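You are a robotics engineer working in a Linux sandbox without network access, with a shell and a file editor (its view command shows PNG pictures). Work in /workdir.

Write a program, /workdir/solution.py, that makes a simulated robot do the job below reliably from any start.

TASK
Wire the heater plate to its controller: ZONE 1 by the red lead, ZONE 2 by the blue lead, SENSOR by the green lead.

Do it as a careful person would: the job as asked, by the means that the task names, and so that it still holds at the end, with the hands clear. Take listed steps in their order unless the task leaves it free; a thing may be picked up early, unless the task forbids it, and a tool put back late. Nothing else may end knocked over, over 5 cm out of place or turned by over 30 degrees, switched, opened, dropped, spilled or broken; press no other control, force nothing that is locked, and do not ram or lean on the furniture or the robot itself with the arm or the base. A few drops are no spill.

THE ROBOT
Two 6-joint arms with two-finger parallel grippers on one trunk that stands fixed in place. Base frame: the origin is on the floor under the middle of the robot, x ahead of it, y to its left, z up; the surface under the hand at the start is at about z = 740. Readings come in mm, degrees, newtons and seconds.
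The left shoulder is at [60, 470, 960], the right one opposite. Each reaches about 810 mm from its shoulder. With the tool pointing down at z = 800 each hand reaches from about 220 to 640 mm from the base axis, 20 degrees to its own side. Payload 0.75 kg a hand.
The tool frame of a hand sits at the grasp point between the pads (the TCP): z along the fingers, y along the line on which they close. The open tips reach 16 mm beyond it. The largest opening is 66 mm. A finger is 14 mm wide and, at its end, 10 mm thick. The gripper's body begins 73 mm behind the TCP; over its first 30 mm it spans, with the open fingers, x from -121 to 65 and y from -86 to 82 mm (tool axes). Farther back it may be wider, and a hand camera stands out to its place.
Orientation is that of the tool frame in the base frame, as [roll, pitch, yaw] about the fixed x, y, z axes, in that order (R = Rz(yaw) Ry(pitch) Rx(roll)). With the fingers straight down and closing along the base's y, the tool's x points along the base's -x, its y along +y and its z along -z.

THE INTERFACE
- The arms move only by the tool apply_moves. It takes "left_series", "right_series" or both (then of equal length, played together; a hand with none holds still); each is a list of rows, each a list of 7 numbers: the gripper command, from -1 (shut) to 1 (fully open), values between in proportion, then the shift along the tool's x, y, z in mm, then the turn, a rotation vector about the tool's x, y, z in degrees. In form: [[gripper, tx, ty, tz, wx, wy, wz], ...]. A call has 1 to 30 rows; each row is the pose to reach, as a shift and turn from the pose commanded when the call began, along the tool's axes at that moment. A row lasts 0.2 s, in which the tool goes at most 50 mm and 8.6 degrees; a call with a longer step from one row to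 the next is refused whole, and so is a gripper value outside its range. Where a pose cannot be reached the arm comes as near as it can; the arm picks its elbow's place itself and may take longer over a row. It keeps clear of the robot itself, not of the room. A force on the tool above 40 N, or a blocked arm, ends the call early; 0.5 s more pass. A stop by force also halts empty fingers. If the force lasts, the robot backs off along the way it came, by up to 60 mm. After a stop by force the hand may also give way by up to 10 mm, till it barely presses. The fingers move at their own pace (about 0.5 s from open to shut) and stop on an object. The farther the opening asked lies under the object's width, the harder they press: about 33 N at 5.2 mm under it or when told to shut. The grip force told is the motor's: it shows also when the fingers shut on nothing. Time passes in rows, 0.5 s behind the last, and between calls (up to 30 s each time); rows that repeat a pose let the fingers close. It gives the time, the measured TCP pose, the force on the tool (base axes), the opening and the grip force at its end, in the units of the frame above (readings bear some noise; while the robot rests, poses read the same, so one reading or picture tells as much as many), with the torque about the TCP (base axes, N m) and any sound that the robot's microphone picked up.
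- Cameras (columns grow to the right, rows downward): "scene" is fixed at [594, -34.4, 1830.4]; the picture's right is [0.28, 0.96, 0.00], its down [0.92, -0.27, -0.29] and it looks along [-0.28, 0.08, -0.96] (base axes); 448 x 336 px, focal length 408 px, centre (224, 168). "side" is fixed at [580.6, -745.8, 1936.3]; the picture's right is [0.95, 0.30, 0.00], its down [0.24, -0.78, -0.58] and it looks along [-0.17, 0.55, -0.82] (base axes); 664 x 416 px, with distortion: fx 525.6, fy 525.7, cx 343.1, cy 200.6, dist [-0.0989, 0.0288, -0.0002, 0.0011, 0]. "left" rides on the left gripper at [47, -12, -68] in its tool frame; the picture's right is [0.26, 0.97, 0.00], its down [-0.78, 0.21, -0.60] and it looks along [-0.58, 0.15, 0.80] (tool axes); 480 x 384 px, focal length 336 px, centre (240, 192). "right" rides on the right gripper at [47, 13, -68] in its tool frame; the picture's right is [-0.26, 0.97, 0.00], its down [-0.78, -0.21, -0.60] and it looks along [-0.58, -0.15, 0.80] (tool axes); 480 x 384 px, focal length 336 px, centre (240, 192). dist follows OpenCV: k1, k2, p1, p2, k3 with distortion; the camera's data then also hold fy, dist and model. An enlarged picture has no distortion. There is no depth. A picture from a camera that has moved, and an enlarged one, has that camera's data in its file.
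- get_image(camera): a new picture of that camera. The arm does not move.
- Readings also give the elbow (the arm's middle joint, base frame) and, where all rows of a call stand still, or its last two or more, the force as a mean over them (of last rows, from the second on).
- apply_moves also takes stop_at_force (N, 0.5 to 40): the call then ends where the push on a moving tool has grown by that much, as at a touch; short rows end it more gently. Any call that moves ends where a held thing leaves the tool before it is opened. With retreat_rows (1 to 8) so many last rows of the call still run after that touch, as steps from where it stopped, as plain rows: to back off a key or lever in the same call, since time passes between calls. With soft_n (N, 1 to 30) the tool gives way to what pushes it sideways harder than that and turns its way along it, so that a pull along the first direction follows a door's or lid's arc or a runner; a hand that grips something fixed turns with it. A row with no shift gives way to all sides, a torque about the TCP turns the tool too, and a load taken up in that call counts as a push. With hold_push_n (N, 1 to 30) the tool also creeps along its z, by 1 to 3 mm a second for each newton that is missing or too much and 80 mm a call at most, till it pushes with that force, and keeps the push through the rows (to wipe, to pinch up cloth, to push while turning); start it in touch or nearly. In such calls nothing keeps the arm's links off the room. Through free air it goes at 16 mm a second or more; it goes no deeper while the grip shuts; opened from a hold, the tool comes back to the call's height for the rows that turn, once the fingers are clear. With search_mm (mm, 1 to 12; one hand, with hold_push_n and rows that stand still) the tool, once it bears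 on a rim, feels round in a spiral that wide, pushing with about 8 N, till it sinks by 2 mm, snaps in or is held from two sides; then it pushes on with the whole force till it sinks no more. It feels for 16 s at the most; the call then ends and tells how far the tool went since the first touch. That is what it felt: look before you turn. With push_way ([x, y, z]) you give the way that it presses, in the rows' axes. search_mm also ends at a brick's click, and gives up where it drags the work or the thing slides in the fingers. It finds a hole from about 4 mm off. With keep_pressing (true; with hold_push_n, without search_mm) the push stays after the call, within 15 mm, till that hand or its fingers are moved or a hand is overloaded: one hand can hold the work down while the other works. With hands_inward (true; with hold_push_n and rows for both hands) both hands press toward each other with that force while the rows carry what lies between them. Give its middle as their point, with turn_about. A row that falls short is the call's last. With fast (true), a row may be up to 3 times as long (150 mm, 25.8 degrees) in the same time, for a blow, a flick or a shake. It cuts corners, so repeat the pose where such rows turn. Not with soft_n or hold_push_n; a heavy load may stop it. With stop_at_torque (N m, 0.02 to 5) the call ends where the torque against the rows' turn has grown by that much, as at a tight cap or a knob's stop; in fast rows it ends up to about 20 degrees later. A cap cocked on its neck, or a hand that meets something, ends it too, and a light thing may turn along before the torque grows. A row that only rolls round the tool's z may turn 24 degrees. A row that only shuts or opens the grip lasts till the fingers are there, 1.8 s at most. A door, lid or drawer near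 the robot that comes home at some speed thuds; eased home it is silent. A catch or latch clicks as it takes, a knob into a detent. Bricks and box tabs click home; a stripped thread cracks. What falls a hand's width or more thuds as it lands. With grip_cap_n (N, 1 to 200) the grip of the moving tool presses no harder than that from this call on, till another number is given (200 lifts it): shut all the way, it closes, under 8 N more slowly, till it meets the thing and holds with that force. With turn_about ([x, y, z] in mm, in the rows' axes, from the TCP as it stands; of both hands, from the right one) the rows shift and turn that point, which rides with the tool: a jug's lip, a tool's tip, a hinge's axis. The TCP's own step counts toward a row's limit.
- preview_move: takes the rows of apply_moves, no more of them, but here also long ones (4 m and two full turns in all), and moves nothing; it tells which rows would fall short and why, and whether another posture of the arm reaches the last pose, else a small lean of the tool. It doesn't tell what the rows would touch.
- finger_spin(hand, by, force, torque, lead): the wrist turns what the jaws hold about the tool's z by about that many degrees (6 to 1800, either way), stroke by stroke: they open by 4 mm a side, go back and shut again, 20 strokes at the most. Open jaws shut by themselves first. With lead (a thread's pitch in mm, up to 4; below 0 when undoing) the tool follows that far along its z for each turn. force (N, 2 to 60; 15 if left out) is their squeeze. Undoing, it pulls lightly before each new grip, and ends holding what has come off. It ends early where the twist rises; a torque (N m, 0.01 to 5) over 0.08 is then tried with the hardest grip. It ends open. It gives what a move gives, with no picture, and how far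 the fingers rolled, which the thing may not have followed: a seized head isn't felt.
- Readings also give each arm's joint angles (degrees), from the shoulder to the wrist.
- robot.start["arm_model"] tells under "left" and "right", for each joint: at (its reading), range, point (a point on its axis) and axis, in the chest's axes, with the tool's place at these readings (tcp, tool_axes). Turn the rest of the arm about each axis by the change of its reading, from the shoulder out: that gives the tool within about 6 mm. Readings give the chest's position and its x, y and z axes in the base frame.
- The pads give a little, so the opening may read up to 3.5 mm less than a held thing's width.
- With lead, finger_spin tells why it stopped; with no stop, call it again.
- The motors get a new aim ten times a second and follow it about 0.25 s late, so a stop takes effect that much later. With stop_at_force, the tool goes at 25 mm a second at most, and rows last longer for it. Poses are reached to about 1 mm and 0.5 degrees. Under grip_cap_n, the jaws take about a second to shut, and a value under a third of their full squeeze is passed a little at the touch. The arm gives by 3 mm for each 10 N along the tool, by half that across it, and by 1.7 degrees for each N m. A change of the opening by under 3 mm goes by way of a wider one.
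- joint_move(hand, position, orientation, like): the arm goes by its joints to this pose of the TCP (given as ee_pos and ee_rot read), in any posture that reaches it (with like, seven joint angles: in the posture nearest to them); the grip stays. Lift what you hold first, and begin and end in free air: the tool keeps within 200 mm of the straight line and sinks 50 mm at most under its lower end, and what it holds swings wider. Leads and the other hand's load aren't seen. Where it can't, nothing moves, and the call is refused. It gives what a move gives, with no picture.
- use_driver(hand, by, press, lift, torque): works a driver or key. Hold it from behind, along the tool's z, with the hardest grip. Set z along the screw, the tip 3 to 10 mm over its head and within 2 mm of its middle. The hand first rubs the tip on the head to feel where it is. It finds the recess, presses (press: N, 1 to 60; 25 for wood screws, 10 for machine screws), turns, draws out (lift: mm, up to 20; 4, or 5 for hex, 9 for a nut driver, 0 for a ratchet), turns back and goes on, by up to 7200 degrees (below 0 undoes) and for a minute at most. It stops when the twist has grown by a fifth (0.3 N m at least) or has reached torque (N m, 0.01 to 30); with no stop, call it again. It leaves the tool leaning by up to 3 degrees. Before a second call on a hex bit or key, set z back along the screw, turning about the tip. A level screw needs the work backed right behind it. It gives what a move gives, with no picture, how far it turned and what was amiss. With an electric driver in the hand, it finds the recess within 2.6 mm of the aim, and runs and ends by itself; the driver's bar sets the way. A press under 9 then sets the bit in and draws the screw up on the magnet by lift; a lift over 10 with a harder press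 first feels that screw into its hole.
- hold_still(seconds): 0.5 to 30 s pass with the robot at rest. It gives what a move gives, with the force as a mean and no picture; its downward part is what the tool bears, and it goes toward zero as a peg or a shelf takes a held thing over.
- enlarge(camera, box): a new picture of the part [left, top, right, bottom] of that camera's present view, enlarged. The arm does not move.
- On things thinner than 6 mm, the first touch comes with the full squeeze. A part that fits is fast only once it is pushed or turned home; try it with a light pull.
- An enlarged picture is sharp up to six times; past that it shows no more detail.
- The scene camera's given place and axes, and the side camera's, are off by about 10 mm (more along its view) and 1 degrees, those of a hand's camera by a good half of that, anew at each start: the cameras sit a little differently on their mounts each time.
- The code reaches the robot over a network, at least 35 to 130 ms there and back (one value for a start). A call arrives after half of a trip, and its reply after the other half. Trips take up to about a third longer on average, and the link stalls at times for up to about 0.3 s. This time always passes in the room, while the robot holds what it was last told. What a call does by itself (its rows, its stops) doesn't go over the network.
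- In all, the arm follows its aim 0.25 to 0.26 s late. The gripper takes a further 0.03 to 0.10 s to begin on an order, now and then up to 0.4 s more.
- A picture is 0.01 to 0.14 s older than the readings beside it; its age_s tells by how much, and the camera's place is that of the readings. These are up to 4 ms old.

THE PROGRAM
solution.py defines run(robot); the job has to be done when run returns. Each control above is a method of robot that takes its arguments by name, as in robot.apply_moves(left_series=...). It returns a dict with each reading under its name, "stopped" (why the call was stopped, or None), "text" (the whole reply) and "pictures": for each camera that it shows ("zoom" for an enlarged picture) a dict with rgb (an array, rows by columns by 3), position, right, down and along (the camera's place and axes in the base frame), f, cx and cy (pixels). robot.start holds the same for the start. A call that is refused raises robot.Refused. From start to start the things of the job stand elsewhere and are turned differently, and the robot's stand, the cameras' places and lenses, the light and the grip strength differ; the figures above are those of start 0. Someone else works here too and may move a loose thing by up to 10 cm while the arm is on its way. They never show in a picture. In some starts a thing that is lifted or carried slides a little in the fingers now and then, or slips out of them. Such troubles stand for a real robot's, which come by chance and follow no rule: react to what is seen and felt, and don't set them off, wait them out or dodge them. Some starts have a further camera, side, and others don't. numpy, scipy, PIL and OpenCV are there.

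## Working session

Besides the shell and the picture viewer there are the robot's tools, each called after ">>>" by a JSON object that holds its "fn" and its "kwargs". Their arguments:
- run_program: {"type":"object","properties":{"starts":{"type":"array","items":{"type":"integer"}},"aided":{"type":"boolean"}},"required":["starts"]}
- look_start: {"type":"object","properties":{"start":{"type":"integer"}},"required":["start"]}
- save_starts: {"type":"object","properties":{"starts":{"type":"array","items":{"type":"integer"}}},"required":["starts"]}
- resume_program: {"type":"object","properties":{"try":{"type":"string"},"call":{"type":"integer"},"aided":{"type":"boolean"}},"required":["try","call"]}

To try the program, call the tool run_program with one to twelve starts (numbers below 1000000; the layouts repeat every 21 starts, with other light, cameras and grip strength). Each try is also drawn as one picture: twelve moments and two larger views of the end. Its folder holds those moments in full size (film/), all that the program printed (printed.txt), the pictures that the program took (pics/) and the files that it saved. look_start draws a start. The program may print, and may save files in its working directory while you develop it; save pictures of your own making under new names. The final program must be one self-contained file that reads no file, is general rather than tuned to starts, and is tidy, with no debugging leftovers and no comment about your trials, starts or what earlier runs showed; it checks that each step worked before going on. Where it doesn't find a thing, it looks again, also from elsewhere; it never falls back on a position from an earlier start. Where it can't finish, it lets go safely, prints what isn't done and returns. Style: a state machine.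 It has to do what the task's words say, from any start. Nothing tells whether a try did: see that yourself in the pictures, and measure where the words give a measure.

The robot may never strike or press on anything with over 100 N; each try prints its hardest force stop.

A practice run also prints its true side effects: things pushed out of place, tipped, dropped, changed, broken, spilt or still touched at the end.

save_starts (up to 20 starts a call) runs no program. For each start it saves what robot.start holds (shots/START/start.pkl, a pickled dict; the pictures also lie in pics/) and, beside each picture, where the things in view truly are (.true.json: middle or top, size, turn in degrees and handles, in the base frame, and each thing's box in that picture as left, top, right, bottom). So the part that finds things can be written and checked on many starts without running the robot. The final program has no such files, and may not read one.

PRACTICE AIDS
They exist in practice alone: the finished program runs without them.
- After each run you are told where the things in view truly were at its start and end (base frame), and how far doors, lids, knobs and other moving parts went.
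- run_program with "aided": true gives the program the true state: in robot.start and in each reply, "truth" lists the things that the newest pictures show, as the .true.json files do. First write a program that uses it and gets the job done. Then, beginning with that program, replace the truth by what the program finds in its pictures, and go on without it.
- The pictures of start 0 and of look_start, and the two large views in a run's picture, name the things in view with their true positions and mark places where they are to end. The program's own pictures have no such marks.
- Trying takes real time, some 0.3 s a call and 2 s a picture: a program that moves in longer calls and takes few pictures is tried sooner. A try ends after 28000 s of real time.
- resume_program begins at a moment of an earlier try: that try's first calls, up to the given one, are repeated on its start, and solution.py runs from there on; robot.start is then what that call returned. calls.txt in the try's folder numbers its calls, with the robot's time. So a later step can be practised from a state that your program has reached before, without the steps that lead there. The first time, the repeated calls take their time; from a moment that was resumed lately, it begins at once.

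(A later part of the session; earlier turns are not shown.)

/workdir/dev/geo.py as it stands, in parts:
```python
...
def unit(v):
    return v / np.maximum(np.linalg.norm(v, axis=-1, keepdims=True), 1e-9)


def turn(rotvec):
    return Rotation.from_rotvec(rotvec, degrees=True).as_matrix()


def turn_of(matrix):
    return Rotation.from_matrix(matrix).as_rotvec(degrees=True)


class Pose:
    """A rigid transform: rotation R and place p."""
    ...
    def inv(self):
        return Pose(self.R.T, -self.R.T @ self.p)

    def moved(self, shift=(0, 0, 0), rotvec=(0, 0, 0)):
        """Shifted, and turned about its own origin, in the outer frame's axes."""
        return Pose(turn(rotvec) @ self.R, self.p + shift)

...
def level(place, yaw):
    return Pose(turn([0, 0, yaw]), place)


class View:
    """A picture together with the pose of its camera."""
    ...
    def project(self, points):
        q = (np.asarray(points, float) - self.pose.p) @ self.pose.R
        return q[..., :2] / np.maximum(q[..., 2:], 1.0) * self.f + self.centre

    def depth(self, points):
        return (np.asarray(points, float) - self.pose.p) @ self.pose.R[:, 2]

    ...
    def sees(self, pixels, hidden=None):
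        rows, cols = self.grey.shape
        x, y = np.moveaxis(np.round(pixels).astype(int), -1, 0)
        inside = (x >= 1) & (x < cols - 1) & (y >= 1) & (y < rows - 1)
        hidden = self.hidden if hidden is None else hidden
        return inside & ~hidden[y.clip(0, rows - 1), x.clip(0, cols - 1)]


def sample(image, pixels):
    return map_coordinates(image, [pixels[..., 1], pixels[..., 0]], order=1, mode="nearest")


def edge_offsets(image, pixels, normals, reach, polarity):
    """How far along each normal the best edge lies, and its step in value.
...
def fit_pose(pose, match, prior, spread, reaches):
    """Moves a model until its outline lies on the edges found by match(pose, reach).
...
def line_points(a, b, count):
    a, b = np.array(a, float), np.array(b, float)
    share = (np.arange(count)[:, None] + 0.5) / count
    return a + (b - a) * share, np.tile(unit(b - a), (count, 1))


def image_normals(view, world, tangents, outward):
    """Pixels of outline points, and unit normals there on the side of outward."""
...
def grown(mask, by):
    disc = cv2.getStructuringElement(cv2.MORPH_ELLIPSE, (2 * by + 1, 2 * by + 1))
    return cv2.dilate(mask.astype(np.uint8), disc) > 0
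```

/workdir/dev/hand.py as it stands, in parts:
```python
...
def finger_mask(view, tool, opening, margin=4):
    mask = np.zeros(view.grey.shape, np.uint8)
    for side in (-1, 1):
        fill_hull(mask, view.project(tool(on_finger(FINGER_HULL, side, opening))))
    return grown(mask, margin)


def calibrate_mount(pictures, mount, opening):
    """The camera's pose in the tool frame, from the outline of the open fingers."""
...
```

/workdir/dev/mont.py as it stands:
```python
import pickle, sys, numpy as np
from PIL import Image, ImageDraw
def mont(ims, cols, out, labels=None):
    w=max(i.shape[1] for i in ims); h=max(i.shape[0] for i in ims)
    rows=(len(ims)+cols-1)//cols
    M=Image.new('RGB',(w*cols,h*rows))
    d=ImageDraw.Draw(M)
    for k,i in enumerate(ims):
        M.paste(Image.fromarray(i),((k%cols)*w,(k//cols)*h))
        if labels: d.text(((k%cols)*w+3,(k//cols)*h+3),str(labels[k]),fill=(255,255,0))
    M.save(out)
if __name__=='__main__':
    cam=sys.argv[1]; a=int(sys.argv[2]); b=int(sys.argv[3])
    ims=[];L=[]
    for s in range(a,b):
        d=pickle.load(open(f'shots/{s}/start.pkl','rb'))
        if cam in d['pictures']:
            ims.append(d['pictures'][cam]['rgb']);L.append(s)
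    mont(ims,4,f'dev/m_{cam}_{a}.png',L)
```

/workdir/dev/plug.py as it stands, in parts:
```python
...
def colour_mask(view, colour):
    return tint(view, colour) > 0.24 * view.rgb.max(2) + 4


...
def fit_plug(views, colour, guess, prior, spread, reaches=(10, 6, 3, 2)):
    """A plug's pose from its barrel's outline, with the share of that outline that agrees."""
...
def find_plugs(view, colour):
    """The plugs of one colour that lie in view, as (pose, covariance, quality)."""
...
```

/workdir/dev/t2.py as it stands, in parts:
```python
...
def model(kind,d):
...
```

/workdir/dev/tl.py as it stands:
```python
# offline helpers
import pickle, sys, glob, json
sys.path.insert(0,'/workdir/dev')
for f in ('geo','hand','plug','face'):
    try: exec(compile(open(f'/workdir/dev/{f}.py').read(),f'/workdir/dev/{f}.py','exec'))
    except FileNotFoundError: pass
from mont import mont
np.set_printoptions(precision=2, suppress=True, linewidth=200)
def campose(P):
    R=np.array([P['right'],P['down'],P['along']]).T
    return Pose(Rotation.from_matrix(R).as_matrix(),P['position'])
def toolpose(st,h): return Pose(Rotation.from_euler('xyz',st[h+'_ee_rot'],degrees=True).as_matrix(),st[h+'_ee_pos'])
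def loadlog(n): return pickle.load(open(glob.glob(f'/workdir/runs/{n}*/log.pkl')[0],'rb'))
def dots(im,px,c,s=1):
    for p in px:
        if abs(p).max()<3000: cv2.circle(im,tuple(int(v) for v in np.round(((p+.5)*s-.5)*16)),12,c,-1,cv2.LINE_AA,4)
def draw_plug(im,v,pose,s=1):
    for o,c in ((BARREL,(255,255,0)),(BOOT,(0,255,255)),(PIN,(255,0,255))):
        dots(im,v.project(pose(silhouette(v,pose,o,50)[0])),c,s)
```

```bash
cd /workdir/dev; cat > face.py <<'EOF'


# A face's frame lies in its middle socket, with x into the device, y to the left and z up.
SOCKET_Z = TABLE_Z + 44.0
SOCKET_PITCH = 63.0
SOCKETS = np.array([(0, SOCKET_PITCH, 0), (0, 0, 0), (0, -SOCKET_PITCH, 0)])
DISC_RADIUS, RIM_RADIUS = 11.7, 14.35


class FaceModel:
    """The printed front of a device: its edges, and the look of one socket."""

    def __init__(self, dark, bottom, top):
        parts = []
        angle = np.linspace(0, 2 * np.pi, 40, endpoint=False)
        radial = np.c_[0 * angle, np.cos(angle), np.sin(angle)]
        round_way = np.c_[0 * angle, -np.sin(angle), np.cos(angle)]

        def add(points, tangents, outward, polarity):
            parts.append((points, tangents, np.broadcast_to(outward, points.shape), np.full(len(points), polarity)))

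        for socket in SOCKETS:
            add(socket + DISC_RADIUS * radial, round_way, radial, 1)
            if dark:
                add(socket + RIM_RADIUS * radial, round_way, radial, -1)
                continue
            for side in (-1, 1):
                add(*line_points(socket + (0, side * 25.3, 43), socket + (0, side * 25.3, 64), 5), (0, side, 0), 1)
            for z, side in ((39.9, -1), (67.1, 1)):
                add(*line_points(socket + (0, -22, z), socket + (0, 22, z), 7), (0, 0, side), 1)
        for side in (-1, 1):
            add(*line_points((0, side * 99.8, bottom + 6), (0, side * 99.8, top - 6), 12), (0, side, 0), 0)
        add(*line_points((0, -92, bottom), (0, 92, bottom), 24), (0, 0, -1), 1 if dark else -1)
        self.points, self.tangents, self.outward, self.polarity = (np.concatenate(x) for x in zip(*parts))

        radius = np.hypot(*np.meshgrid(np.arange(-18, 19), np.arange(-18, 19)))
        shades = (0, 1, 0.1) if dark else (0, 0.7, 1)
        look = np.select([radius < DISC_RADIUS, radius < RIM_RADIUS], shades[:2], shades[2])
        self.socket_look = cv2.GaussianBlur(look.astype(np.float32), (0, 0), 1.2)


def lead_mask(view):
    return grown(np.any([colour_mask(view, colour) for colour in TINTS], 0), 2)


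def fit_face(views, model, guess, prior, spread, reaches):
    """A face's pose, its covariance, and how many of the edge points in view agree, of how many."""
    blocked = [view.hidden | lead_mask(view) for view in views]
    in_view = []

    def match(pose, reach):
        in_view.clear()
        for view, hidden in zip(views, blocked):
            pixels, normals = image_normals(view, pose(model.points), model.tangents @ pose.R.T,
                                            model.outward @ pose.R.T)
            offsets, strength = edge_offsets(view.grey, pixels, normals, reach, model.polarity)
            found = pixels + offsets[:, None] * normals
            seen = view.sees(pixels, hidden)
            in_view.append(seen.sum())
            good = seen & view.sees(found, hidden) & (strength > 3 + 0.06 * sample(view.grey, found))
            yield view, model.points[good], normals[good], found[good]

    pose, covariance, agreeing = fit_pose(guess, match, prior, spread, reaches)
    return pose, covariance, agreeing, sum(in_view)


def flatten(view, pose, ys, zs):
    """The picture as it lies on the plane x = 0 of pose, seen from the front, and where it is in view."""
    y, z = np.meshgrid(ys, zs)
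    world = pose(np.stack([0 * y, y, z], -1))
    pixels = view.project(world).astype(np.float32)
    image = cv2.remap(view.grey, pixels, None, cv2.INTER_LINEAR, borderMode=cv2.BORDER_REPLICATE)
    return image, view.sees(pixels) & (view.depth(world) > 30)


def socket_candidates(view, model):
    """Places that look like a socket, as (likeness, place, yaw), best first."""
    found = []
    for yaw, distance in itertools.product((-30, -15, 0, 15, 30), 110 * 1.11 ** np.arange(17)):
        plane = level((*view.pose.p[:2], SOCKET_Z), yaw) @ Pose(p=(distance, 0, 0))
        ys = np.arange(0.9 * distance + 20, -0.9 * distance - 20, -1.0)
        zs = np.arange(32 + 0.12 * distance, -32 - 0.12 * distance, -1.0)
        image, seen = flatten(view, plane, ys, zs)
        likeness = cv2.matchTemplate(image, model.socket_look, cv2.TM_CCOEFF_NORMED)
        contrast = cv2.matchTemplate(image, model.socket_look, cv2.TM_CCOEFF)
        likeness *= seen[18:-18, 18:-18] & (contrast > 800)
        peaks = (likeness > 0.5) & (likeness == cv2.dilate(likeness, np.ones((15, 15))))
        for row, col in zip(*np.nonzero(peaks)):
            found.append((likeness[row, col], plane((0, ys[col + 18], zs[row + 18])), yaw))
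    distinct = []
    for candidate in sorted(found, key=lambda c: -c[0]):
        pixel = view.project(candidate[1])
        if all(np.linalg.norm(pixel - view.project(c[1])) > 12 for c in distinct):
            distinct.append(candidate)
    return distinct[:8]


def pose_from_sockets(view, start, slots, pixels):
    """A nearly upright face whose sockets of these slots lie at these pixels."""
    def match(pose, reach):
        for normal in np.eye(2):
            yield view, SOCKETS[slots], np.tile(normal, (len(slots), 1)), pixels

    return fit_pose(start, match, start, [15, 15, 15, 3, 3, 15], (40, 20, 6))[0]


def find_face(view, model):
    """The face anywhere in the view, as (pose, covariance), or None."""
    candidates = socket_candidates(view, model)
    guesses = []
    for (_, place, yaw), slot in itertools.product(candidates[:4], range(3)):
        start = level(place, yaw) @ Pose(p=-SOCKETS[slot])
        slots, pixels = [slot], [view.project(place)]
        for other in set(range(3)) - {slot}:
            expected = view.project(start(SOCKETS[other]))
            misses = [np.linalg.norm(view.project(c[1]) - expected) for c in candidates]
            if min(misses) < 0.4 * np.linalg.norm(expected - pixels[0]) / abs(other - slot):
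                slots.append(other)
                pixels.append(view.project(candidates[np.argmin(misses)][1]))
        guesses.append(pose_from_sockets(view, start, slots, np.array(pixels)))
    best, most = None, 0
    for guess in guesses:
        size = view.f / view.depth(guess.p)
        prior = level((*guess.p[:2], SOCKET_Z), guess.yaw)
        reaches = np.maximum(np.array([5, 4, 3, 2, 1, 0]) * size, 2)
        pose, covariance, agreeing, seen = fit_face([view], model, guess, prior, [40, 40, 20, 4, 4, 20], reaches)
        if agreeing > max(most, 70, 0.6 * seen) and pose.R[2, 2] > np.cos(np.radians(12)):
            best, most = (pose, covariance), agreeing
    return best
EOF
cat > t4.py <<'EOF'
from tl import *
import time
M={'left':FaceModel(False,-42,84),'right':FaceModel(True,-44.2,36)}
name={'left':'heat controller','right':'heater plate'}
truth={}
for s in range(40):
    for f in glob.glob(f'/workdir/shots/{s}/pics/*.true.json'):
        for t in json.load(open(f))['things']:
            if 'heat' in t['name']: truth[s%21,t['name']]=level((*t['centre'][:2],SOCKET_Z),t['yaw']+90)@Pose(p=(-t['size'][1]/2,0,0))
E=[]
for s in range(40):
    d=pickle.load(open(f'/workdir/shots/{s}/start.pkl','rb'))
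    for h in ('left','right'):
        P=d['pictures'][h]; tool=toolpose(d,h); m,q=calibrate_mount([P],tool.inv()@campose(P),d[h+'_grip_width'])
        v=View(P,tool@m); v.hidden=finger_mask(v,tool,66)
        t0=time.time(); r=find_face(v,M[h]); T=truth.get((s%21,name[h]))
        if r is None or T is None: print(s,h,'q %.2f'%q,'none' if r is None else 'no truth'); continue
        err=T@r[0].inv(); tt=err@tool
        E.append(np.r_[tt.p-tool.p,turn_of(err.R),r[0].p-T.p])
        if s<12 or abs(E[-1]).max()>25: print(s,h,'q %.2f'%q,E[-1],np.sqrt(np.diag(r[1]))[3:],'%.1f'%(time.time()-t0))
E=np.array(E);print(E.mean(0),E.std(0))
EOF
python3 t4.py | tr -s ' '
```

```text
0 left q 0.99 [-3.76 2.81 5.13 0.77 0.71 -1.42 6.97 -2.59 -3.29] [0.29 0.26 0.23] 3.5
0 right q 0.99 no truth
1 left q 0.88 [-14.14 -8.25 8.88 -4.04 2.46 7.12 28.57 -10.11 5.62] [0.29 0.4 0.38] 2.7
1 right q 0.95 [ 6.14 -4.7 6.55 -3.39 -0.23 -0.61 -6.6 22.22 -10.47] [0.59 0.52 0.56] 2.7
2 left q 0.97 [-0.21 2.71 3.36 2.45 0.19 -1.04 0.6 -9.73 -3.73] [0.27 0.32 0.28] 2.8
2 right q 0.97 [ 5.62 -3.57 9.47 0.55 -0.24 2.76 -5.48 -8.44 -10.52] [0.78 0.44 0.5 ] 2.4
3 left q 0.97 [ 1.36 -6.11 4.63 2.14 -4.55 -3.13 -31.98 5.27 -24.38] [0.4 0.45 0.34] 2.9
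3 right q 0.99 [ -3.08 -10.79 10.67 1.9 5.38 -1.18 24.99 7.52 9.58] [0.67 0.46 0.61] 2.5
4 left q 0.94 [-6.07 5.07 5.67 -0.31 4.03 -2.32 25.21 4.82 8.91] [0.3 0.35 0.29] 3.1
4 right q 0.97 [ 2.33 8.78 9.09 0.27 2.29 -2.41 10.44 3.29 3.77] [0.76 0.6 0.71] 2.5
5 left q 1.00 [ 0.76 0.38 6.59 1.91 -1.76 -2.51 -14.81 -1.19 -16.68] [0.43 0.44 0.39] 2.9
5 right q 1.00 no truth
6 left q 0.95 [-7.85 -3.54 4.89 -1.79 0.57 3.86 12.72 -1.14 -1.93] [0.32 0.33 0.24] 3.3
6 right q 0.96 [ -4.61 6.33 6.36 1.94 -1.9 -0.2 -3.8 -14.16 -13.35] [0.76 0.46 0.5 ] 2.5
7 left q 0.99 [ -1.76 3.79 7.2 2.21 -0.27 -5.59 -5.42 7.59 -10.58] [0.33 0.29 0.27] 3.2
7 right q 0.96 [ 9.83 3.27 -3.42 0.07 2.53 -8.1 -9.4 16.28 9.52] [0.91 1.02 0.55] 2.4
8 left q 0.86 [-5.87 3.29 3.36 -1.13 2.28 -2.38 17.45 11.72 5.57] [0.27 0.31 0.29] 3.3
8 right q 1.00 [-1.16 -3.42 5.22 2.11 3.62 -2.34 15.48 0.98 3.93] [0.69 0.4 0.46] 2.8
9 left q 0.96 [-4.05 -0.21 1.31 0.62 0.05 2.36 5.78 -9.28 -1.56] [0.27 0.29 0.26] 3.4
9 right q 0.96 [ -2.73 6.52 5.95 1.69 -0.99 -0.76 -2.77 -13.81 -8.64] [0.73 0.45 0.35] 2.6
10 left q 0.91 [-8.98 2.66 5.17 -0.55 2.78 -2.54 19.96 12.37 8.91] [0.28 0.41 0.35] 3.5
10 right q 0.96 [ -2.95 64.05 8.75 0.4 1.47 -4.28 9.64 -53.29 -4.42] [1.75 0.48 1.07] 2.4
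11 left q 0.99 [-4.65 2.53 6.24 -0.17 3.12 1.42 20.15 -6.92 5.3 ] [0.29 0.35 0.29] 3.2
11 right q 0.96 no truth
14 right q 0.99 [ 16.78 58.24 8.95 2.93 4.58 -1.63 2.21 -63.6 10.06] [1.43 0.59 1.34] 3.3
16 right q 0.94 no truth
18 left q 0.93 no truth
19 right q 0.96 [ 19.77 60.47 5.47 0.54 -1.42 2. -26.48 -69.34 -9.99] [1.58 0.69 1.1 ] 3.2
21 right q 0.97 no truth
24 left q 0.97 [ 0.12 -9.37 7.5 1.12 -4.95 -3.29 -35.44 17.75 -32.16] [0.41 0.5 0.41] 3.6
25 left q 0.99 [-7.99 3.37 5.46 -0.2 3.86 -2.07 25.18 5.16 8.78] [0.29 0.36 0.3 ] 3.6
26 right q 0.91 no truth
32 right q 0.99 no truth
37 right q 1.00 no truth
39 left q 0.99 no truth
[-1.48 1.83 6.14 0.21 0.84 -0.72 4.64 -0.53 -2.84] [ 5.88 13.81 2.45 1.77 2.21 2.65 13.98 17.08 8.95]
```

```bash
cd /workdir/dev; cat > kin.py <<'EOF'


class Chain:
    """An arm's kinematics, from the robot's own model of it."""

    def __init__(self, model, chest):
        self.used = [i for i, axis in enumerate(model["axis"]) if np.linalg.norm(axis) > 0.5]
        self.rest = np.array(model["at"])[self.used]
        self.limits = np.array(model["range"])[self.used]
        self.points = chest(np.array(model["point"])[self.used])
        self.axes = unit(np.array(model["axis"])[self.used]) @ chest.R.T
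        axes = Rotation.from_matrix(np.array(model["tool_axes"]).T).as_matrix()
        self.tool = chest @ Pose(axes, model["tcp"])

    def forward(self, joints):
        """The tool's pose, and its motion (mm, degrees) for each degree of each joint."""
        carried, points, axes = Pose(), [], []
        for point, axis, angle in zip(self.points, self.axes, joints - self.rest):
            points.append(carried(point))
            axes.append(carried.R @ axis)
            R = turn(axis * angle)
            carried = carried @ Pose(R, point - R @ point)
        tool = carried @ self.tool
        return tool, np.r_[np.radians(np.cross(axes, tool.p - np.array(points))).T, np.array(axes).T]

    def inverse(self, target, joints):
        """Joint angles near the given ones that reach the target, and by how much they miss it."""
        scale = np.array([1, 1, 1, 4, 4, 4.0])
        for _ in range(25):
            tool, jacobian = self.forward(joints)
            miss = np.r_[target.p - tool.p, turn_of(target.R @ tool.R.T)] * scale
            if np.linalg.norm(miss) < 0.02:
                break
            jacobian = jacobian * scale[:, None]
            step = np.linalg.solve(jacobian.T @ jacobian + 0.02 * np.eye(6), jacobian.T @ miss)
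            joints = np.clip(joints + step * min(1, 20 / np.abs(step).max()), *self.limits.T)
        return joints, np.linalg.norm(miss)
EOF
sed -i "s/for f in ('geo','hand','plug','face'):/for f in ('geo','hand','plug','face','kin'):/" tl.py
cat >> tl.py <<'EOF'
MODEL0=json.loads([l for l in open('/workdir/runs/003_start0/printed.txt') if l.startswith('{"left"')][0])
CH={h:Chain(MODEL0[h],Pose(p=(0,0,960))) for h in MODEL0}
def joints(r,h): return np.delete(np.array(r[h+'_joint angles']),2)
EOF
cat > t5.py <<'EOF'
from tl import *
L=loadlog('005'); R=turn([0,-25,0])@np.diag([-1.,1,-1])
for h in ('left','right'):
    ch=CH[h]; c=np.zeros(3); T0=ch.forward(joints(L[1][1],h))[0]; X=[];Y=[];N=[]
    for tag,r in L[2:]:
        c=c+tag[1]; q=joints(r,h); T,J=ch.forward(q); qc,_=ch.inverse(T0.moved(c),q)
        Jr=J.copy(); Jr[:3]*=180/np.pi/1000
        X.append(qc-q); Y.append(Jr.T@np.r_[r[h+'_wrist_force'],r[h+'_ft_torque']]); N.append(np.r_[T.p-r[h+'_ee_pos'],turn_of(T.R@toolpose(r,h).R.T)])
    X=np.array(X);Y=np.array(Y);N=np.array(N)
    print(h,'fk-ee',N.mean(0),N.std(0))
    print(' lead range',np.percentile(X,97,0)-np.percentile(X,3,0))
    for j in range(6):
        p=np.polyfit(X[:,j],Y[:,j],1); print('  ',j,'K Nm/deg %.2f'%p[0],'zero %.2f'%(-p[1]/p[0]),'res(deg) %.2f'%(np.std(Y[:,j]-np.polyval(p,X[:,j]))/abs(p[0])),'tau',np.percentile(Y[:,j],[3,97]))
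L=loadlog('004')
for tag,r in L:
    if 'state' in r and 'zoom' not in r['pictures']:
        h=list(r['pictures'])[0]; C=campose(r['pictures'][h]); a=toolpose(r['state'],h).inv()@C; b=CH[h].forward(joints(r['state'],h))[0].inv()@C
        print(h,a.p,b.p,turn_of(a.R),turn_of(b.R))
EOF
python3 t5.py
```

```text
left fk-ee [-0.07  0.02  0.08 -0.    0.    0.01] [0.56 0.63 0.6  0.07 0.07 0.09]
 lead range [0.5  1.99 1.46 1.47 1.35 1.71]
   0 K Nm/deg -1.26 zero -0.22 res(deg) 0.38 tau [-1.15  0.89]
   1 K Nm/deg -0.83 zero -0.47 res(deg) 1.24 tau [-2.32  2.15]
   2 K Nm/deg -5.02 zero -0.46 res(deg) 0.25 tau [-3.48  3.94]
   3 K Nm/deg 0.18 zero 0.25 res(deg) 1.24 tau [-0.34  0.41]
   4 K Nm/deg 1.14 zero 0.42 res(deg) 0.93 tau [-1.82  1.77]
   5 K Nm/deg 0.04 zero -0.33 res(deg) 1.64 tau [-0.09  0.1 ]
right fk-ee [-0.04 -0.01 -0.04 -0.01 -0.01  0.  ] [0.58 0.72 0.63 0.07 0.08 0.08]
 lead range [0.42 2.69 1.36 0.42 0.75 0.54]
   0 K Nm/deg -0.94 zero 0.14 res(deg) 0.95 tau [-1.59  1.65]
   1 K Nm/deg -0.02 zero 29.15 res(deg) 76.58 tau [-2.15  3.19]
   2 K Nm/deg -7.56 zero 0.34 res(deg) 0.17 tau [-4.95  5.46]
   3 K Nm/deg 0.96 zero -0.05 res(deg) 0.18 tau [-0.33  0.38]
   4 K Nm/deg 6.24 zero 0.47 res(deg) 0.26 tau [-3.54  3.5 ]
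   5 K Nm/deg 0.05 zero -0.22 res(deg) 0.92 tau [-0.06  0.1 ]
left [ 48.18 -12.54 -68.33] [ 49.26 -12.04 -68.08] [-31.21 -24.07  72.44] [-31.23 -24.09  72.46]
right [ 47.05  13.24 -67.47] [ 47.55  13.33 -68.35] [-25.57 -33.54 100.72] [-25.63 -33.47 100.82]
left [ 47.2  -13.01 -67.83] [ 47.14 -12.21 -67.72] [-31.47 -24.01  72.4 ] [-31.4  -23.9   72.42]
right [ 46.25  11.83 -68.87] [ 46.87  11.77 -68.11] [-25.79 -33.34 100.81] [-25.7  -33.43 100.85]
left [ 48.46 -14.17 -68.49] [ 48.13 -13.23 -68.88] [-31.09 -23.93  72.26] [-31.08 -24.04  72.38]
right [ 47.12  14.06 -69.05] [ 47.14  14.28 -69.09] [-25.86 -33.28 100.98] [-25.7  -33.33 100.87]
left [ 45.94 -12.75 -68.06] [ 46.67 -12.21 -67.74] [-31.1  -24.03  72.49] [-31.04 -24.03  72.41]
right [ 47.27  12.77 -66.72] [ 47.6   12.64 -66.3 ] [-25.46 -33.21 100.82] [-25.64 -33.24 100.84]
left [ 47.67 -13.08 -67.28] [ 48.55 -12.64 -67.8 ] [-31.24 -23.87  72.41] [-31.21 -23.89  72.49]
right [ 48.51  12.16 -66.55] [ 47.67  12.07 -68.16] [-25.4  -33.29 100.79] [-25.45 -33.36 100.71]
```

```bash
cd /workdir/dev; cat > arm0.py <<'EOF'


PLAY = np.array([0.22, 1.0, 0.6, 0.25, 0.35, 0.25])
FULL_OPENING = 66.0
POINTING_DOWN = np.diag([-1.0, 1.0, -1.0])
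LOG = []

def between(a, b, share):
    return a.moved((b.p - a.p) * share, turn_of(b.R @ a.R.T) * share)


def steps(a, b, mm, degrees):
    count = int(max(1, np.ceil(np.linalg.norm(b.p - a.p) / mm), np.ceil(np.linalg.norm(turn_of(b.R @ a.R.T)) / degrees)))
    return [between(a, b, (k + 1) / count) for k in range(count)]


def leaning(tilt):
    return turn([0, -tilt, 0]) @ POINTING_DOWN


def picture_pose(picture):
    axes = np.array([picture["right"], picture["down"], picture["along"]]).T
    return Pose(Rotation.from_matrix(axes).as_matrix(), picture["position"])


class Arm:
    def __init__(self, robot, name):
        self.robot, self.name = robot, name
        start = robot.start
        self.chain = Chain(start["arm_model"][name], Pose(np.array(start["chest axes"]).T, start["chest position"]))
        self.reading = start
        self.sense = np.zeros(6)
        self.grip = 1.0
        self.error = np.eye(3)
        self.mount = self.tool.inv() @ picture_pose(start["pictures"][name])
        self.nominal_mount = self.mount

    @property
    def joints(self):
        return np.array(self.reading[self.name + "_joint angles"])[self.chain.used]

    @property
    def tool(self):
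        read = self.chain.forward(self.joints)[0]
        return Pose(read.R @ self.error, read.p)

    @property
    def opening(self):
        return self.reading[self.name + "_grip_width"]

    @property
    def force(self):
        return np.array(self.reading[self.name + "_wrist_force"])

    def as_read(self, pose):
        return Pose(pose.R @ self.error.T, pose.p)

    def send(self, aims, **options):
        """Commands the joint angles one after the other."""
        origin = self.chain.forward(self.joints + self.sense * PLAY)[0]
        poses = [origin]
        for aim in aims:
            poses += steps(poses[-1], self.chain.forward(aim)[0], 45, 8)
        for first in range(0, len(poses) - 1, 30):
            rows = [poses[first].inv() @ pose for pose in poses[first + 1:first + 31]]
            rows = [[float(x) for x in (self.grip, *row.p, *turn_of(row.R))] for row in rows]
            self.reading = self.robot.apply_moves(**{self.name + "_series": rows}, **options)
            LOG.append(('move', self.name, self.reading))
            if self.reading["stopped"]:
                return False
        return True

    def move(self, *targets, pace=30.0, way=None, **options):
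        joints, sense, aims = self.joints, self.sense, []
        last = self.chain.forward(joints)[0]
        for target in map(self.as_read, targets):
            for pose in steps(last, target, pace, 6):
                ahead = self.chain.inverse(pose, joints)[0]
                sense = np.where(np.abs(ahead - joints) > 0.03, np.sign(ahead - joints), sense)
                joints = ahead
                aims.append(joints + sense * PLAY)
            last = target
        if way is not None:
            sense = np.sign(np.linalg.solve(self.chain.forward(joints)[1], np.r_[way, 0, 0, 0]))
            aims[-1:] = [joints + sense * PLAY * share for share in (-1.8, -1.8, -1.8, -0.5, 0.3, 0.75, 1)]
        done = self.send(aims, **options)
        self.sense = sense if done else np.zeros(6)
        return done

    def set_opening(self, width, **options):
        self.grip = float(np.clip(2 * width / FULL_OPENING - 1, -1, 1))
        self.reading = self.robot.apply_moves(**{self.name + "_series": [[self.grip, 0, 0, 0, 0, 0, 0]]}, **options)
        LOG.append(('grip', self.name, self.reading))

    def look(self, tag='', box=None):
        if box is None:
            reply = self.robot.get_image(camera=self.name)
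            picture = reply["pictures"][self.name]
        else:
            reply = self.robot.enlarge(camera=self.name, box=[float(x) for x in box])
            picture = reply["pictures"]["zoom"]
        view = View(picture, self.tool @ self.mount)
        view.hidden = finger_mask(view, self.tool, self.opening)
        view.picture = picture
        view.truth = reply.get('truth')
        LOG.append(('pic', self.name, dict(tag=tag, picture=picture, truth=view.truth, state={k: v for k, v in self.reading.items() if k not in ('pictures', 'truth')},
                    tool=(self.tool.R, self.tool.p), mount=(self.mount.R, self.mount.p))))
        return view
EOF
cat > ex4.py <<'EOF'
import pickle
np.set_printoptions(precision=1, suppress=True, linewidth=200)
MODELS={'left':FaceModel(False,-42,84),'right':FaceModel(True,-44.2,36)}
TILT=25
GRASP=Pose(leaning(TILT),(-19,0,9.5))
def dump(): pickle.dump(LOG,open('log.pkl','wb'))
def tr(v,name,near):
    c=sorted([t for t in v.truth if t['name']==name],key=lambda t:np.linalg.norm(np.array(t['centre'])-near))
    return (c[0]['centre'],c[0]['yaw'],c[0]['tilt']) if c else None
def survey(arm):
    y=200 if arm.name=='left' else -100
    arm.move(Pose(leaning(35),(330,y,900)))
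    v=arm.look('survey')
    arm.mount,q=calibrate_mount([v.picture,arm.robot.start['pictures'][arm.name]],arm.mount,arm.opening)
    v=View(v.picture,arm.tool@arm.mount); v.hidden=finger_mask(v,arm.tool,arm.opening)
    face,cov=find_face(v,MODELS[arm.name]); print(arm.name,q,arm.mount.p,face.p,turn_of(face.R))
    return level_by(arm,face)
def level_by(arm,face):
    fix=level(face.p,face.yaw).R@face.R.T; t=arm.tool
    arm.error=arm.error@t.R.T@fix@t.R
    return arm.tool@t.inv()@face
def pick(arm,colour,plug):
    arm.set_opening(40)
    for h in (90,45,20,6):
        goal=(level(plug.p,plug.yaw)@GRASP).moved((0,0,h))
        arm.move(*([Pose(goal.R,(*goal.p[:2],900))] if h==90 else []),goal,pace=30 if h>40 else 8)
        print(' err',arm.tool.p-goal.p,turn_of(arm.tool.R@goal.R.T))
        v=arm.look('pick')
        c=sorted(find_plugs(v,colour),key=lambda c:np.linalg.norm(c[0].p-plug.p)); plug=c[0][0]
        print(' plug',plug.p,plug.yaw,np.degrees(plug.R[2,0]),c[0][2],tr(v,colour+' plug',plug.p))
    goal=level(plug.p,plug.yaw)@GRASP
    arm.move(goal,pace=3); print(' err',arm.tool.p-goal.p,arm.force)
    v=arm.look('down')
    arm.set_opening(0); print(arm.reading['text'])
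    held=arm.tool.inv()@plug
    v=arm.look('shut')
    arm.move(arm.tool.moved((0,0,60)),pace=15)
    v=arm.look('lifted'); print(tr(v,colour+' plug',plug.p),arm.opening)
    return held
def in_hand(arm,v,colour,held):
    g=arm.tool@held
    p,cov,q=fit_plug([v],colour,g,g,[4,4,4,3,8,8],(16,10,6,3,2)); held=arm.tool.inv()@p
    d=GRASP@held; print(' held',d.p,turn_of(d.R),np.sqrt(np.diag(cov))*10,q)
    return held
def approach(arm,colour,face,slot,held):
    for gap in (60,40,25,18):
        goal=face@Pose(p=SOCKETS[slot]+(-gap,0,0))@held.inv()
        arm.move(goal,pace=20,way=face.R[:,0])
        v=arm.look('gap%d'%gap); held=in_hand(arm,v,colour,held)
        face,cov,a,n=fit_face([v],MODELS[arm.name],face,face,[10,10,10,3,3,3],(24,16,8,4,2))
        rel=face.inv()@arm.tool@held
        print(' gap',gap,'face',face.p,turn_of(face.R),a,n,np.sqrt(np.diag(cov))*10,'rel',rel.p-SOCKETS[slot],turn_of(rel.R),tr(v,colour+' plug',face.p))
    return face,held
def run(robot):
  try:
    L,R=Arm(robot,'left'),Arm(robot,'right')
    for arm,colour,plug,slot in ((L,'green',level((447,197,749),42),2),(R,'red',level((484,-167,749),-56),2)):
        face=survey(arm)
        held=pick(arm,colour,plug)
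        approach(arm,colour,face,slot,held)
  finally: dump()
EOF
cat geo.py hand.py plug.py face.py kin.py arm0.py ex4.py > ../solution.py
```

```text
(no output)
```

>>> {"fn": "run_program", "kwargs": {"starts": [0], "aided": true}}

```text
start 0: the program crashed; ended at 10 s after 5 calls; force stops 0; side effects: none; picture: runs/006_start0/film.png
truly, at the start (base frame, mm): red lead middle [464.0, 121.0, 744.0]; red plug middle [530.0, 389.0, 749.0], turned -46.0 degrees; red plug middle [475.0, -154.0, 749.0], turned -146.0 degrees; blue lead middle [299.0, 73.0, 744.0]; blue plug middle [342.0, 346.0, 749.0], turned -41.0 degrees; blue plug middle [335.0, -200.0, 749.0], turned -141.0 degrees; green lead middle [353.0, -79.0, 748.0]; green plug middle [435.0, 186.0, 749.0], turned -48.0 degrees; green plug middle [358.0, -354.0, 749.0], turned -148.0 degrees; heat controller middle [583.0, 199.0, 805.0], turned -78.0 degrees
truly, at the end (base frame, mm): red lead middle [464.0, 121.0, 744.0]; red plug middle [530.0, 389.0, 749.0], turned -46.0 degrees; red plug middle [475.0, -154.0, 749.0], turned -146.0 degrees; blue lead middle [299.0, 73.0, 744.0]; blue plug middle [342.0, 346.0, 749.0], turned -41.0 degrees; blue plug middle [335.0, -200.0, 749.0], turned -141.0 degrees; green lead middle [353.0, -79.0, 748.0]; green plug middle [435.0, 186.0, 749.0], turned -48.0 degrees; green plug middle [358.0, -354.0, 749.0], turned -148.0 degrees; heat controller middle [583.0, 199.0, 805.0], turned -78.0 degrees; heater plate middle [689.0, -97.0, 781.0], turned -93.0 degrees
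left 0.9875 [ 47.5  -9.6 -73.7] [512.4 178.8 782.7] [-1.3 -0.4 12.8]
 err [1.4 1.9 2. ] [-0.1  0.1  0.7]
Traceback (most recent call last):
  File "solution.py", line 657, in run
    held=pick(arm,colour,plug)
  File "solution.py", line 627, in pick
    c=sorted(find_plugs(v,colour),key=lambda c:np.linalg.norm(c[0].p-plug.p)); plug=c[0][0]
                                                                                    ~^^^
IndexError: list index out of range
```

```bash
cd /workdir/dev; python3 - <<'EOF'
s=open('ex4.py').read()
s=s.replace("for h in (90,45,20,6):","for b,h in ((65,80),(20,40),(5,20),(0,6)):").replace("goal=(level(plug.p,plug.yaw)@GRASP).moved((0,0,h))","goal=level(plug.p,plug.yaw)@GRASP.moved((-b,0,h))").replace("if h==90","if h==80")
open('ex4.py','w').write(s)
EOF
cat geo.py hand.py plug.py face.py kin.py arm0.py ex4.py > ../solution.py
```

```text
(no output)
```

>>> {"fn": "run_program", "kwargs": {"starts": [0], "aided": true}}

```text
start 0: the program ran to its end; ended at 59 s after 50 calls; force stops 0; side effects: hw red lead b is still touched; hw green lead a is still touched; picture: runs/007_start0/film.png
truly, at the start (base frame, mm): red lead middle [464.0, 121.0, 744.0]; red plug middle [530.0, 389.0, 749.0], turned -46.0 degrees; red plug middle [475.0, -154.0, 749.0], turned -146.0 degrees; blue lead middle [299.0, 73.0, 744.0]; blue plug middle [342.0, 346.0, 749.0], turned -41.0 degrees; blue plug middle [335.0, -200.0, 749.0], turned -141.0 degrees; green lead middle [353.0, -79.0, 748.0]; green plug middle [435.0, 186.0, 749.0], turned -48.0 degrees; green plug middle [358.0, -354.0, 749.0], turned -148.0 degrees; heat controller middle [583.0, 199.0, 805.0], turned -78.0 degrees
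truly, at the end (base frame, mm): red lead middle [463.0, 74.0, 754.0]; red plug middle [518.0, 343.0, 749.0], turned -41.0 degrees; red plug middle [541.0, -151.0, 786.0], turned -94.0 degrees; blue lead middle [299.0, 73.0, 743.0]; blue plug middle [342.0, 346.0, 749.0], turned -41.0 degrees; blue plug middle [334.0, -200.0, 749.0], turned -141.0 degrees; green lead middle [346.0, -99.0, 756.0]; green plug middle [493.0, 115.0, 785.0], turned -79.0 degrees; green plug middle [359.0, -355.0, 749.0], turned -135.0 degrees; heat controller middle [583.0, 199.0, 805.0], turned -78.0 degrees; heater plate middle [689.0, -97.0, 781.0], turned -93.0 degrees
7 -62.6] [583.1 -87.3 783.4] [-0.6 -0.1 -2.6]
 err [ 0.7 -1.   0. ] [ 0.1  0.4 -0.4]
 plug [ 488.3 -172.3  745. ] -55.31694971279263 -1.4408867277306048 0.81 ([475.0, -154.0, 749.0], -146.0, 90)
 err [0.4 1.3 0.4] [0.2 0.1 0.1]
 plug [ 486.7 -169.5  748.5] -55.205495701102606 -1.2040410258436078 0.83 ([475.0, -154.0, 749.0], -146.0, 90)
 err [-0.7  0.6 -0.9] [0.1 0.2 0.2]
 plug [ 485.6 -169.   748.9] -54.92189419526347 -0.24423396578183662 0.78 ([475.0, -154.0, 749.0], -146.0, 90)
 err [-0.6 -0.2  0.4] [-0.1  0.1 -0.1]
 plug [ 485.5 -168.8  749. ] -54.957102180049326 -0.6708828495250491 0.78 ([475.0, -154.0, 749.0], -146.0, 90)
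 err [ 1.1 -2.2 -0.5] [0.1 0.9 5.1]
time_s: 47.2
left_ee_pos: [491.9, 112.9, 794.0]
left_ee_rot: [-178.1, 21.3, -167.5]
left_wrist_force: [-3.1, 3.1, 2.7]
left_mean force: [-3.22, 2.9, 1.77]
left_ft_torque: [0.07, -0.05, 0.01]
left_grip_width: 17.5
left_finger_force: 32.8
left_joint angles: [45.5, 44.9, 0.0, 75.3, -22.7, 48.8, 70.9]
left_elbow: [238.8, 292.9, 1130.4]
right_ee_pos: [477.0, -154.1, 758.1]
right_ee_rot: [-179.7, 25.4, 125.3]
right_wrist_force: [4.1, 6.5, 6.0]
right_mean force: [2.91, 4.69, 5.4]
right_ft_torque: [-0.14, 0.23, -0.15]
right_grip_width: 17.5
right_finger_force: 32.6
right_joint angles: [46.4, 53.2, 0.0, 67.6, -27.1, 67.4, 113.6]
right_elbow: [251.3, -271.5, 1090.7]
right joints allow a turn about the tool's z of: [60.0, -280.0]
chest position: [-0.3, -0.4, 960.0]
chest axes: [[1.0, 0.0, 0.0001], [0.0, 1.0, -0.0001], [-0.0001, 0.0001, 1.0]]
([474.0, -153.0, 806.0], -146.0, 89) 17.5
 held [-1.1 -0.7  0.7] [-0.2 -1.1 -0.3] [11.1  2.8  2.7 29.  19.5  5.5] 0.37
 gap 60 face [581.5 -88.9 785.1] [ 0.1  0.  -2.1] 77 77 [3.9 1.8 2.5 3.6 5.9 9.4] rel [-56.8   2.8   4.6] [-0.1 -2.6 -1.1] ([503.0, -146.0, 789.0], -94.0, 91)
 held [-0.6 -0.7  0.6] [-0.3 -2.2 -0. ] [11.   2.5  3.  28.7 21.   5.3] 0.38
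 gap 40 face [580.7 -89.4 784.2] [ 0.2 -0.  -2. ] 90 95 [2.5 1.5 1.6 3.  4.8 7.2] rel [-39.4   0.1  -1.3] [-0.  -0.9 -0. ] ([519.0, -150.0, 784.0], -93.0, 88)
 held [-1.1 -0.5  0.8] [-0.2 -1.6  0.1] [11.2  2.6  3.4 29.1 20.3  5.2] 0.38
 gap 25 face [580.7 -89.2 785.3] [ 0.3  1.4 -2.1] 90 95 [2.2 1.2 1.4 2.5 6.1 5.1] rel [-25.    1.3   0.3] [ 0.  -0.8  0.5] ([534.0, -150.0, 787.0], -93.0, 87)
 held [-1.2 -0.5  0.8] [-0.2 -1.6  0.1] [11.4  2.8  3.6 29.1 21.2  5.2] 0.4
 gap 18 face [580.6 -90.  784.9] [ 0.2  1.1 -2.3] 84 92 [2.7 0.9 1.5 2.1 5.3 4. ] rel [-18.1   0.2  -0.1] [ 0.1  0.2 -0. ] ([541.0, -151.0, 786.0], -94.0, 87)
```

```bash
cd /workdir; grep -E "^ (gap|held|plug)|^\(" runs/007_start0/printed.txt | head -13; ls runs/007_start0/pics | grep png | tr '\n' ' '; python3 - <<'EOF'
import sys; sys.path.insert(0,'dev')
from tl import *
L=loadlog('007')
P=[(d['tag'],d['picture']['rgb']) for k,h,d in L if k=='pic' and d['tag'] in('down','lifted','gap60','gap18')]
mont([p[1] for p in P],4,'dev/v.png',[p[0] for p in P])
EOF
```

```text
 plug [447.3 196.9 743.4] 42.58475358024512 -0.3373208604553295 0.84 ([435.0, 186.0, 749.0], -48.0, 90)
 plug [446.  195.8 746.2] 42.68144362930276 -1.120237012886357 0.82 ([435.0, 186.0, 749.0], -48.0, 90)
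 plug [445.6 195.4 747.3] 42.974878394778486 -1.0895164665166024 0.83 ([435.0, 186.0, 749.0], -48.0, 90)
 plug [445.8 196.  747.5] 42.87275828256376 -0.6094677054735804 0.79 ([435.0, 186.0, 749.0], -48.0, 90)
([433.0, 187.0, 808.0], -47.0, 90) 17.2
 held [0.5 0.6 0.3] [-0.1 -1.8  0.6] [12.5  4.2  4.  28.4 27.5  4.8] 0.37
 gap 60 face [515.1 183.4 781.1] [-2.   2.6  9.4] 55 100 [4.6 2.2 2.7 2.  7.3 3.6] rel [-60.   -2.   -4.7] [ 1.2 -5.4  3.5] ([450.0, 108.0, 783.0], -77.0, 90)
 held [0.8 0.6 0.2] [-0.  -2.3  0.7] [10.8  3.   4.5 28.6 25.5  4.3] 0.4
 gap 40 face [514.8 182.7 781. ] [-1.8  3.4 10. ] 47 95 [10.6  3.1  6.2  5.7  9.3  8.6] rel [-40.7   0.5  -0.3] [-0.4 -1.  -0.5] ([468.0, 114.0, 788.0], -81.0, 85)
 held [0.7 0.5 0.4] [ 0.  -2.6  0.5] [11.   3.1  4.8 28.6 26.5  4.6] 0.41
 gap 25 face [513.2 182.6 783. ] [-0.9  1.7 11.7] 46 68 [4.2 2.1 2.3 1.9 6.  3.9] rel [-25.6   1.   -0. ] [-0.7  1.5 -2.1] ([483.0, 116.0, 787.0], -80.0, 84)
 held [0.4 0.5 0.5] [ 0.1 -2.2  0.4] [11.8  3.8  4.9 28.6 27.8  4.6] 0.41
 gap 18 face [511.1 182.2 783.5] [-0.1  0.6 12.9] 41 53 [6.1 1.9 2.6 2.1 6.3 3.5] rel [-17.3   0.2   0.3] [-0.3  1.5 -1.1] ([491.0, 116.0, 786.0], -78.0, 85)
000_left.png 000_right.png 000_scene.png 000_side.png 002_left.png 006_left.png 009_left.png 011_left.png 013_left.png 015_left.png 018_left.png 020_left.png 022_left.png 025_left.png 027_left.png 029_left.png 032_right.png 036_right.png 038_right.png 040_right.png 043_right.png 045_right.png 047_right.png 049_right.png 052_right.png 054_right.png 056_right.png 059_right.png 
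```

View /workdir/dev/v.png

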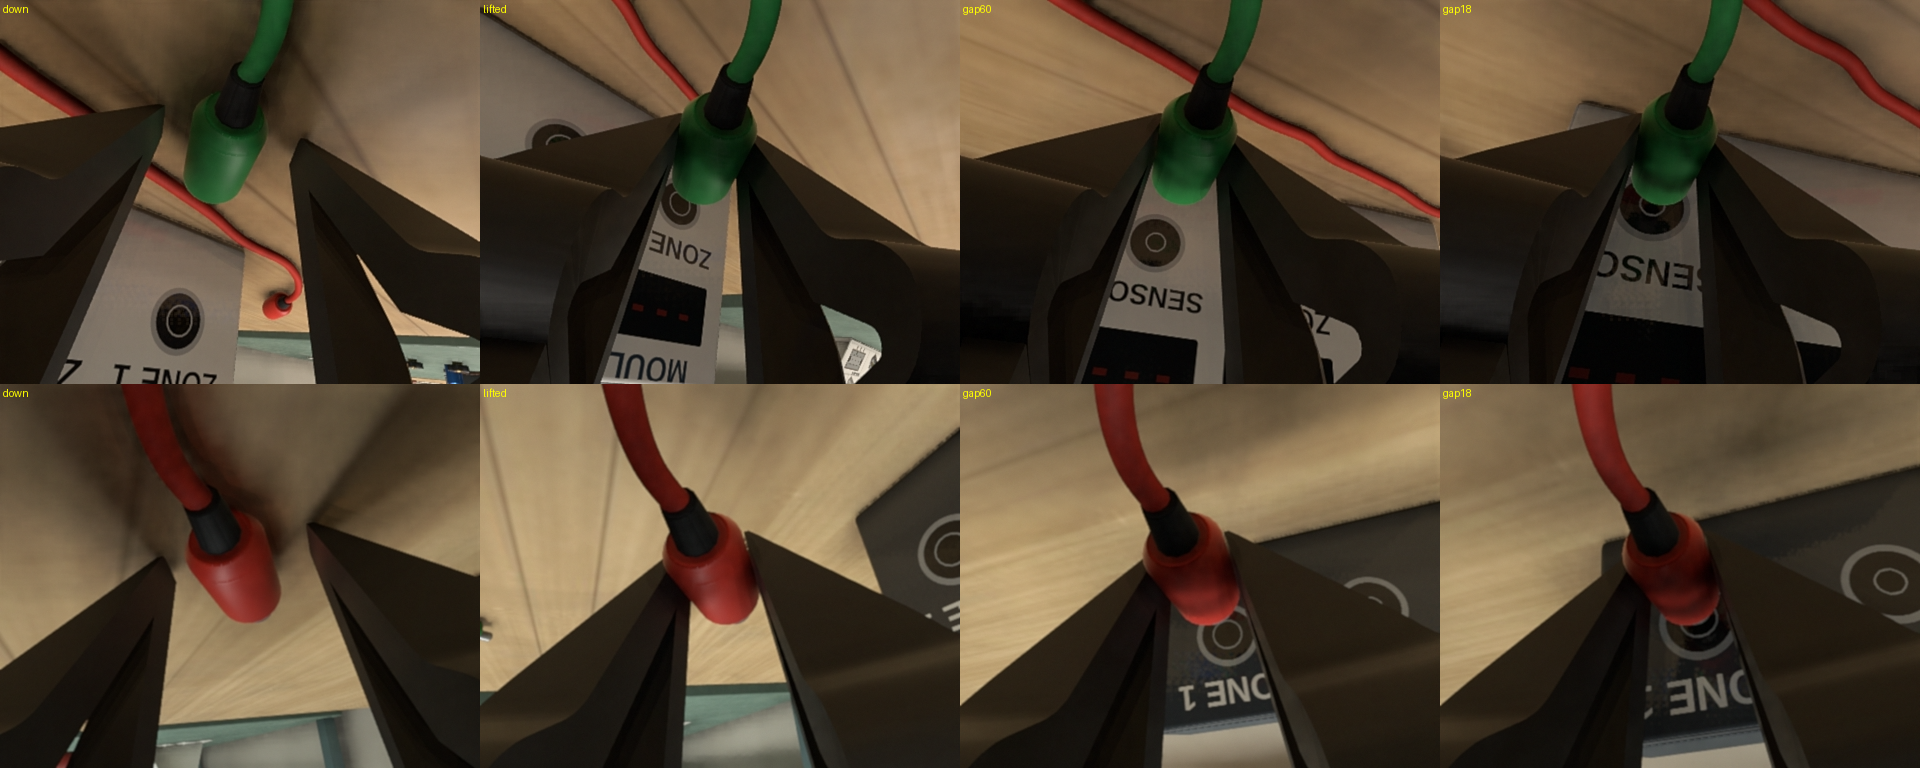

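```bash
cd /workdir/dev; python3 - <<'EOF'
s=open('ex4.py').read()
s=s.replace("        approach(arm,colour,face,slot,held)\n","""        face,held=approach(arm,colour,face,slot,held)
        push(arm,colour,face,slot,held)
""")
s+='''
def raw(arm,d,colour,face,**kw):
    d=arm.as_read(arm.tool).R.T@d
    r=arm.reading=arm.robot.apply_moves(**{arm.name+'_series':[[arm.grip,*map(float,d),0,0,0]]},**kw)
    class V: truth=r['truth']
    extra=[l for l in r['text'].split('\\n') if not l.startswith(('left_','right_','chest','time','left joints','right joints'))]
    print('  ',face.inv()(arm.tool.p),arm.force@face.R,arm.opening,tr(V,colour+' plug',face.p),r['stopped'],extra,[k for k in r if not k.startswith(('left_','right_','chest'))][3:])
def push(arm,colour,face,slot,held):
    for k in range(13): raw(arm,face.R[:,0]*2,colour,face)
    arm.look('in')
    for k in range(10): raw(arm,-face.R[:,0]*2,colour,face)
    arm.look('pulled')
'''
open('ex4.py','w').write(s)
EOF
cat geo.py hand.py plug.py face.py kin.py arm0.py ex4.py > ../solution.py
```

```text
(no output)
```

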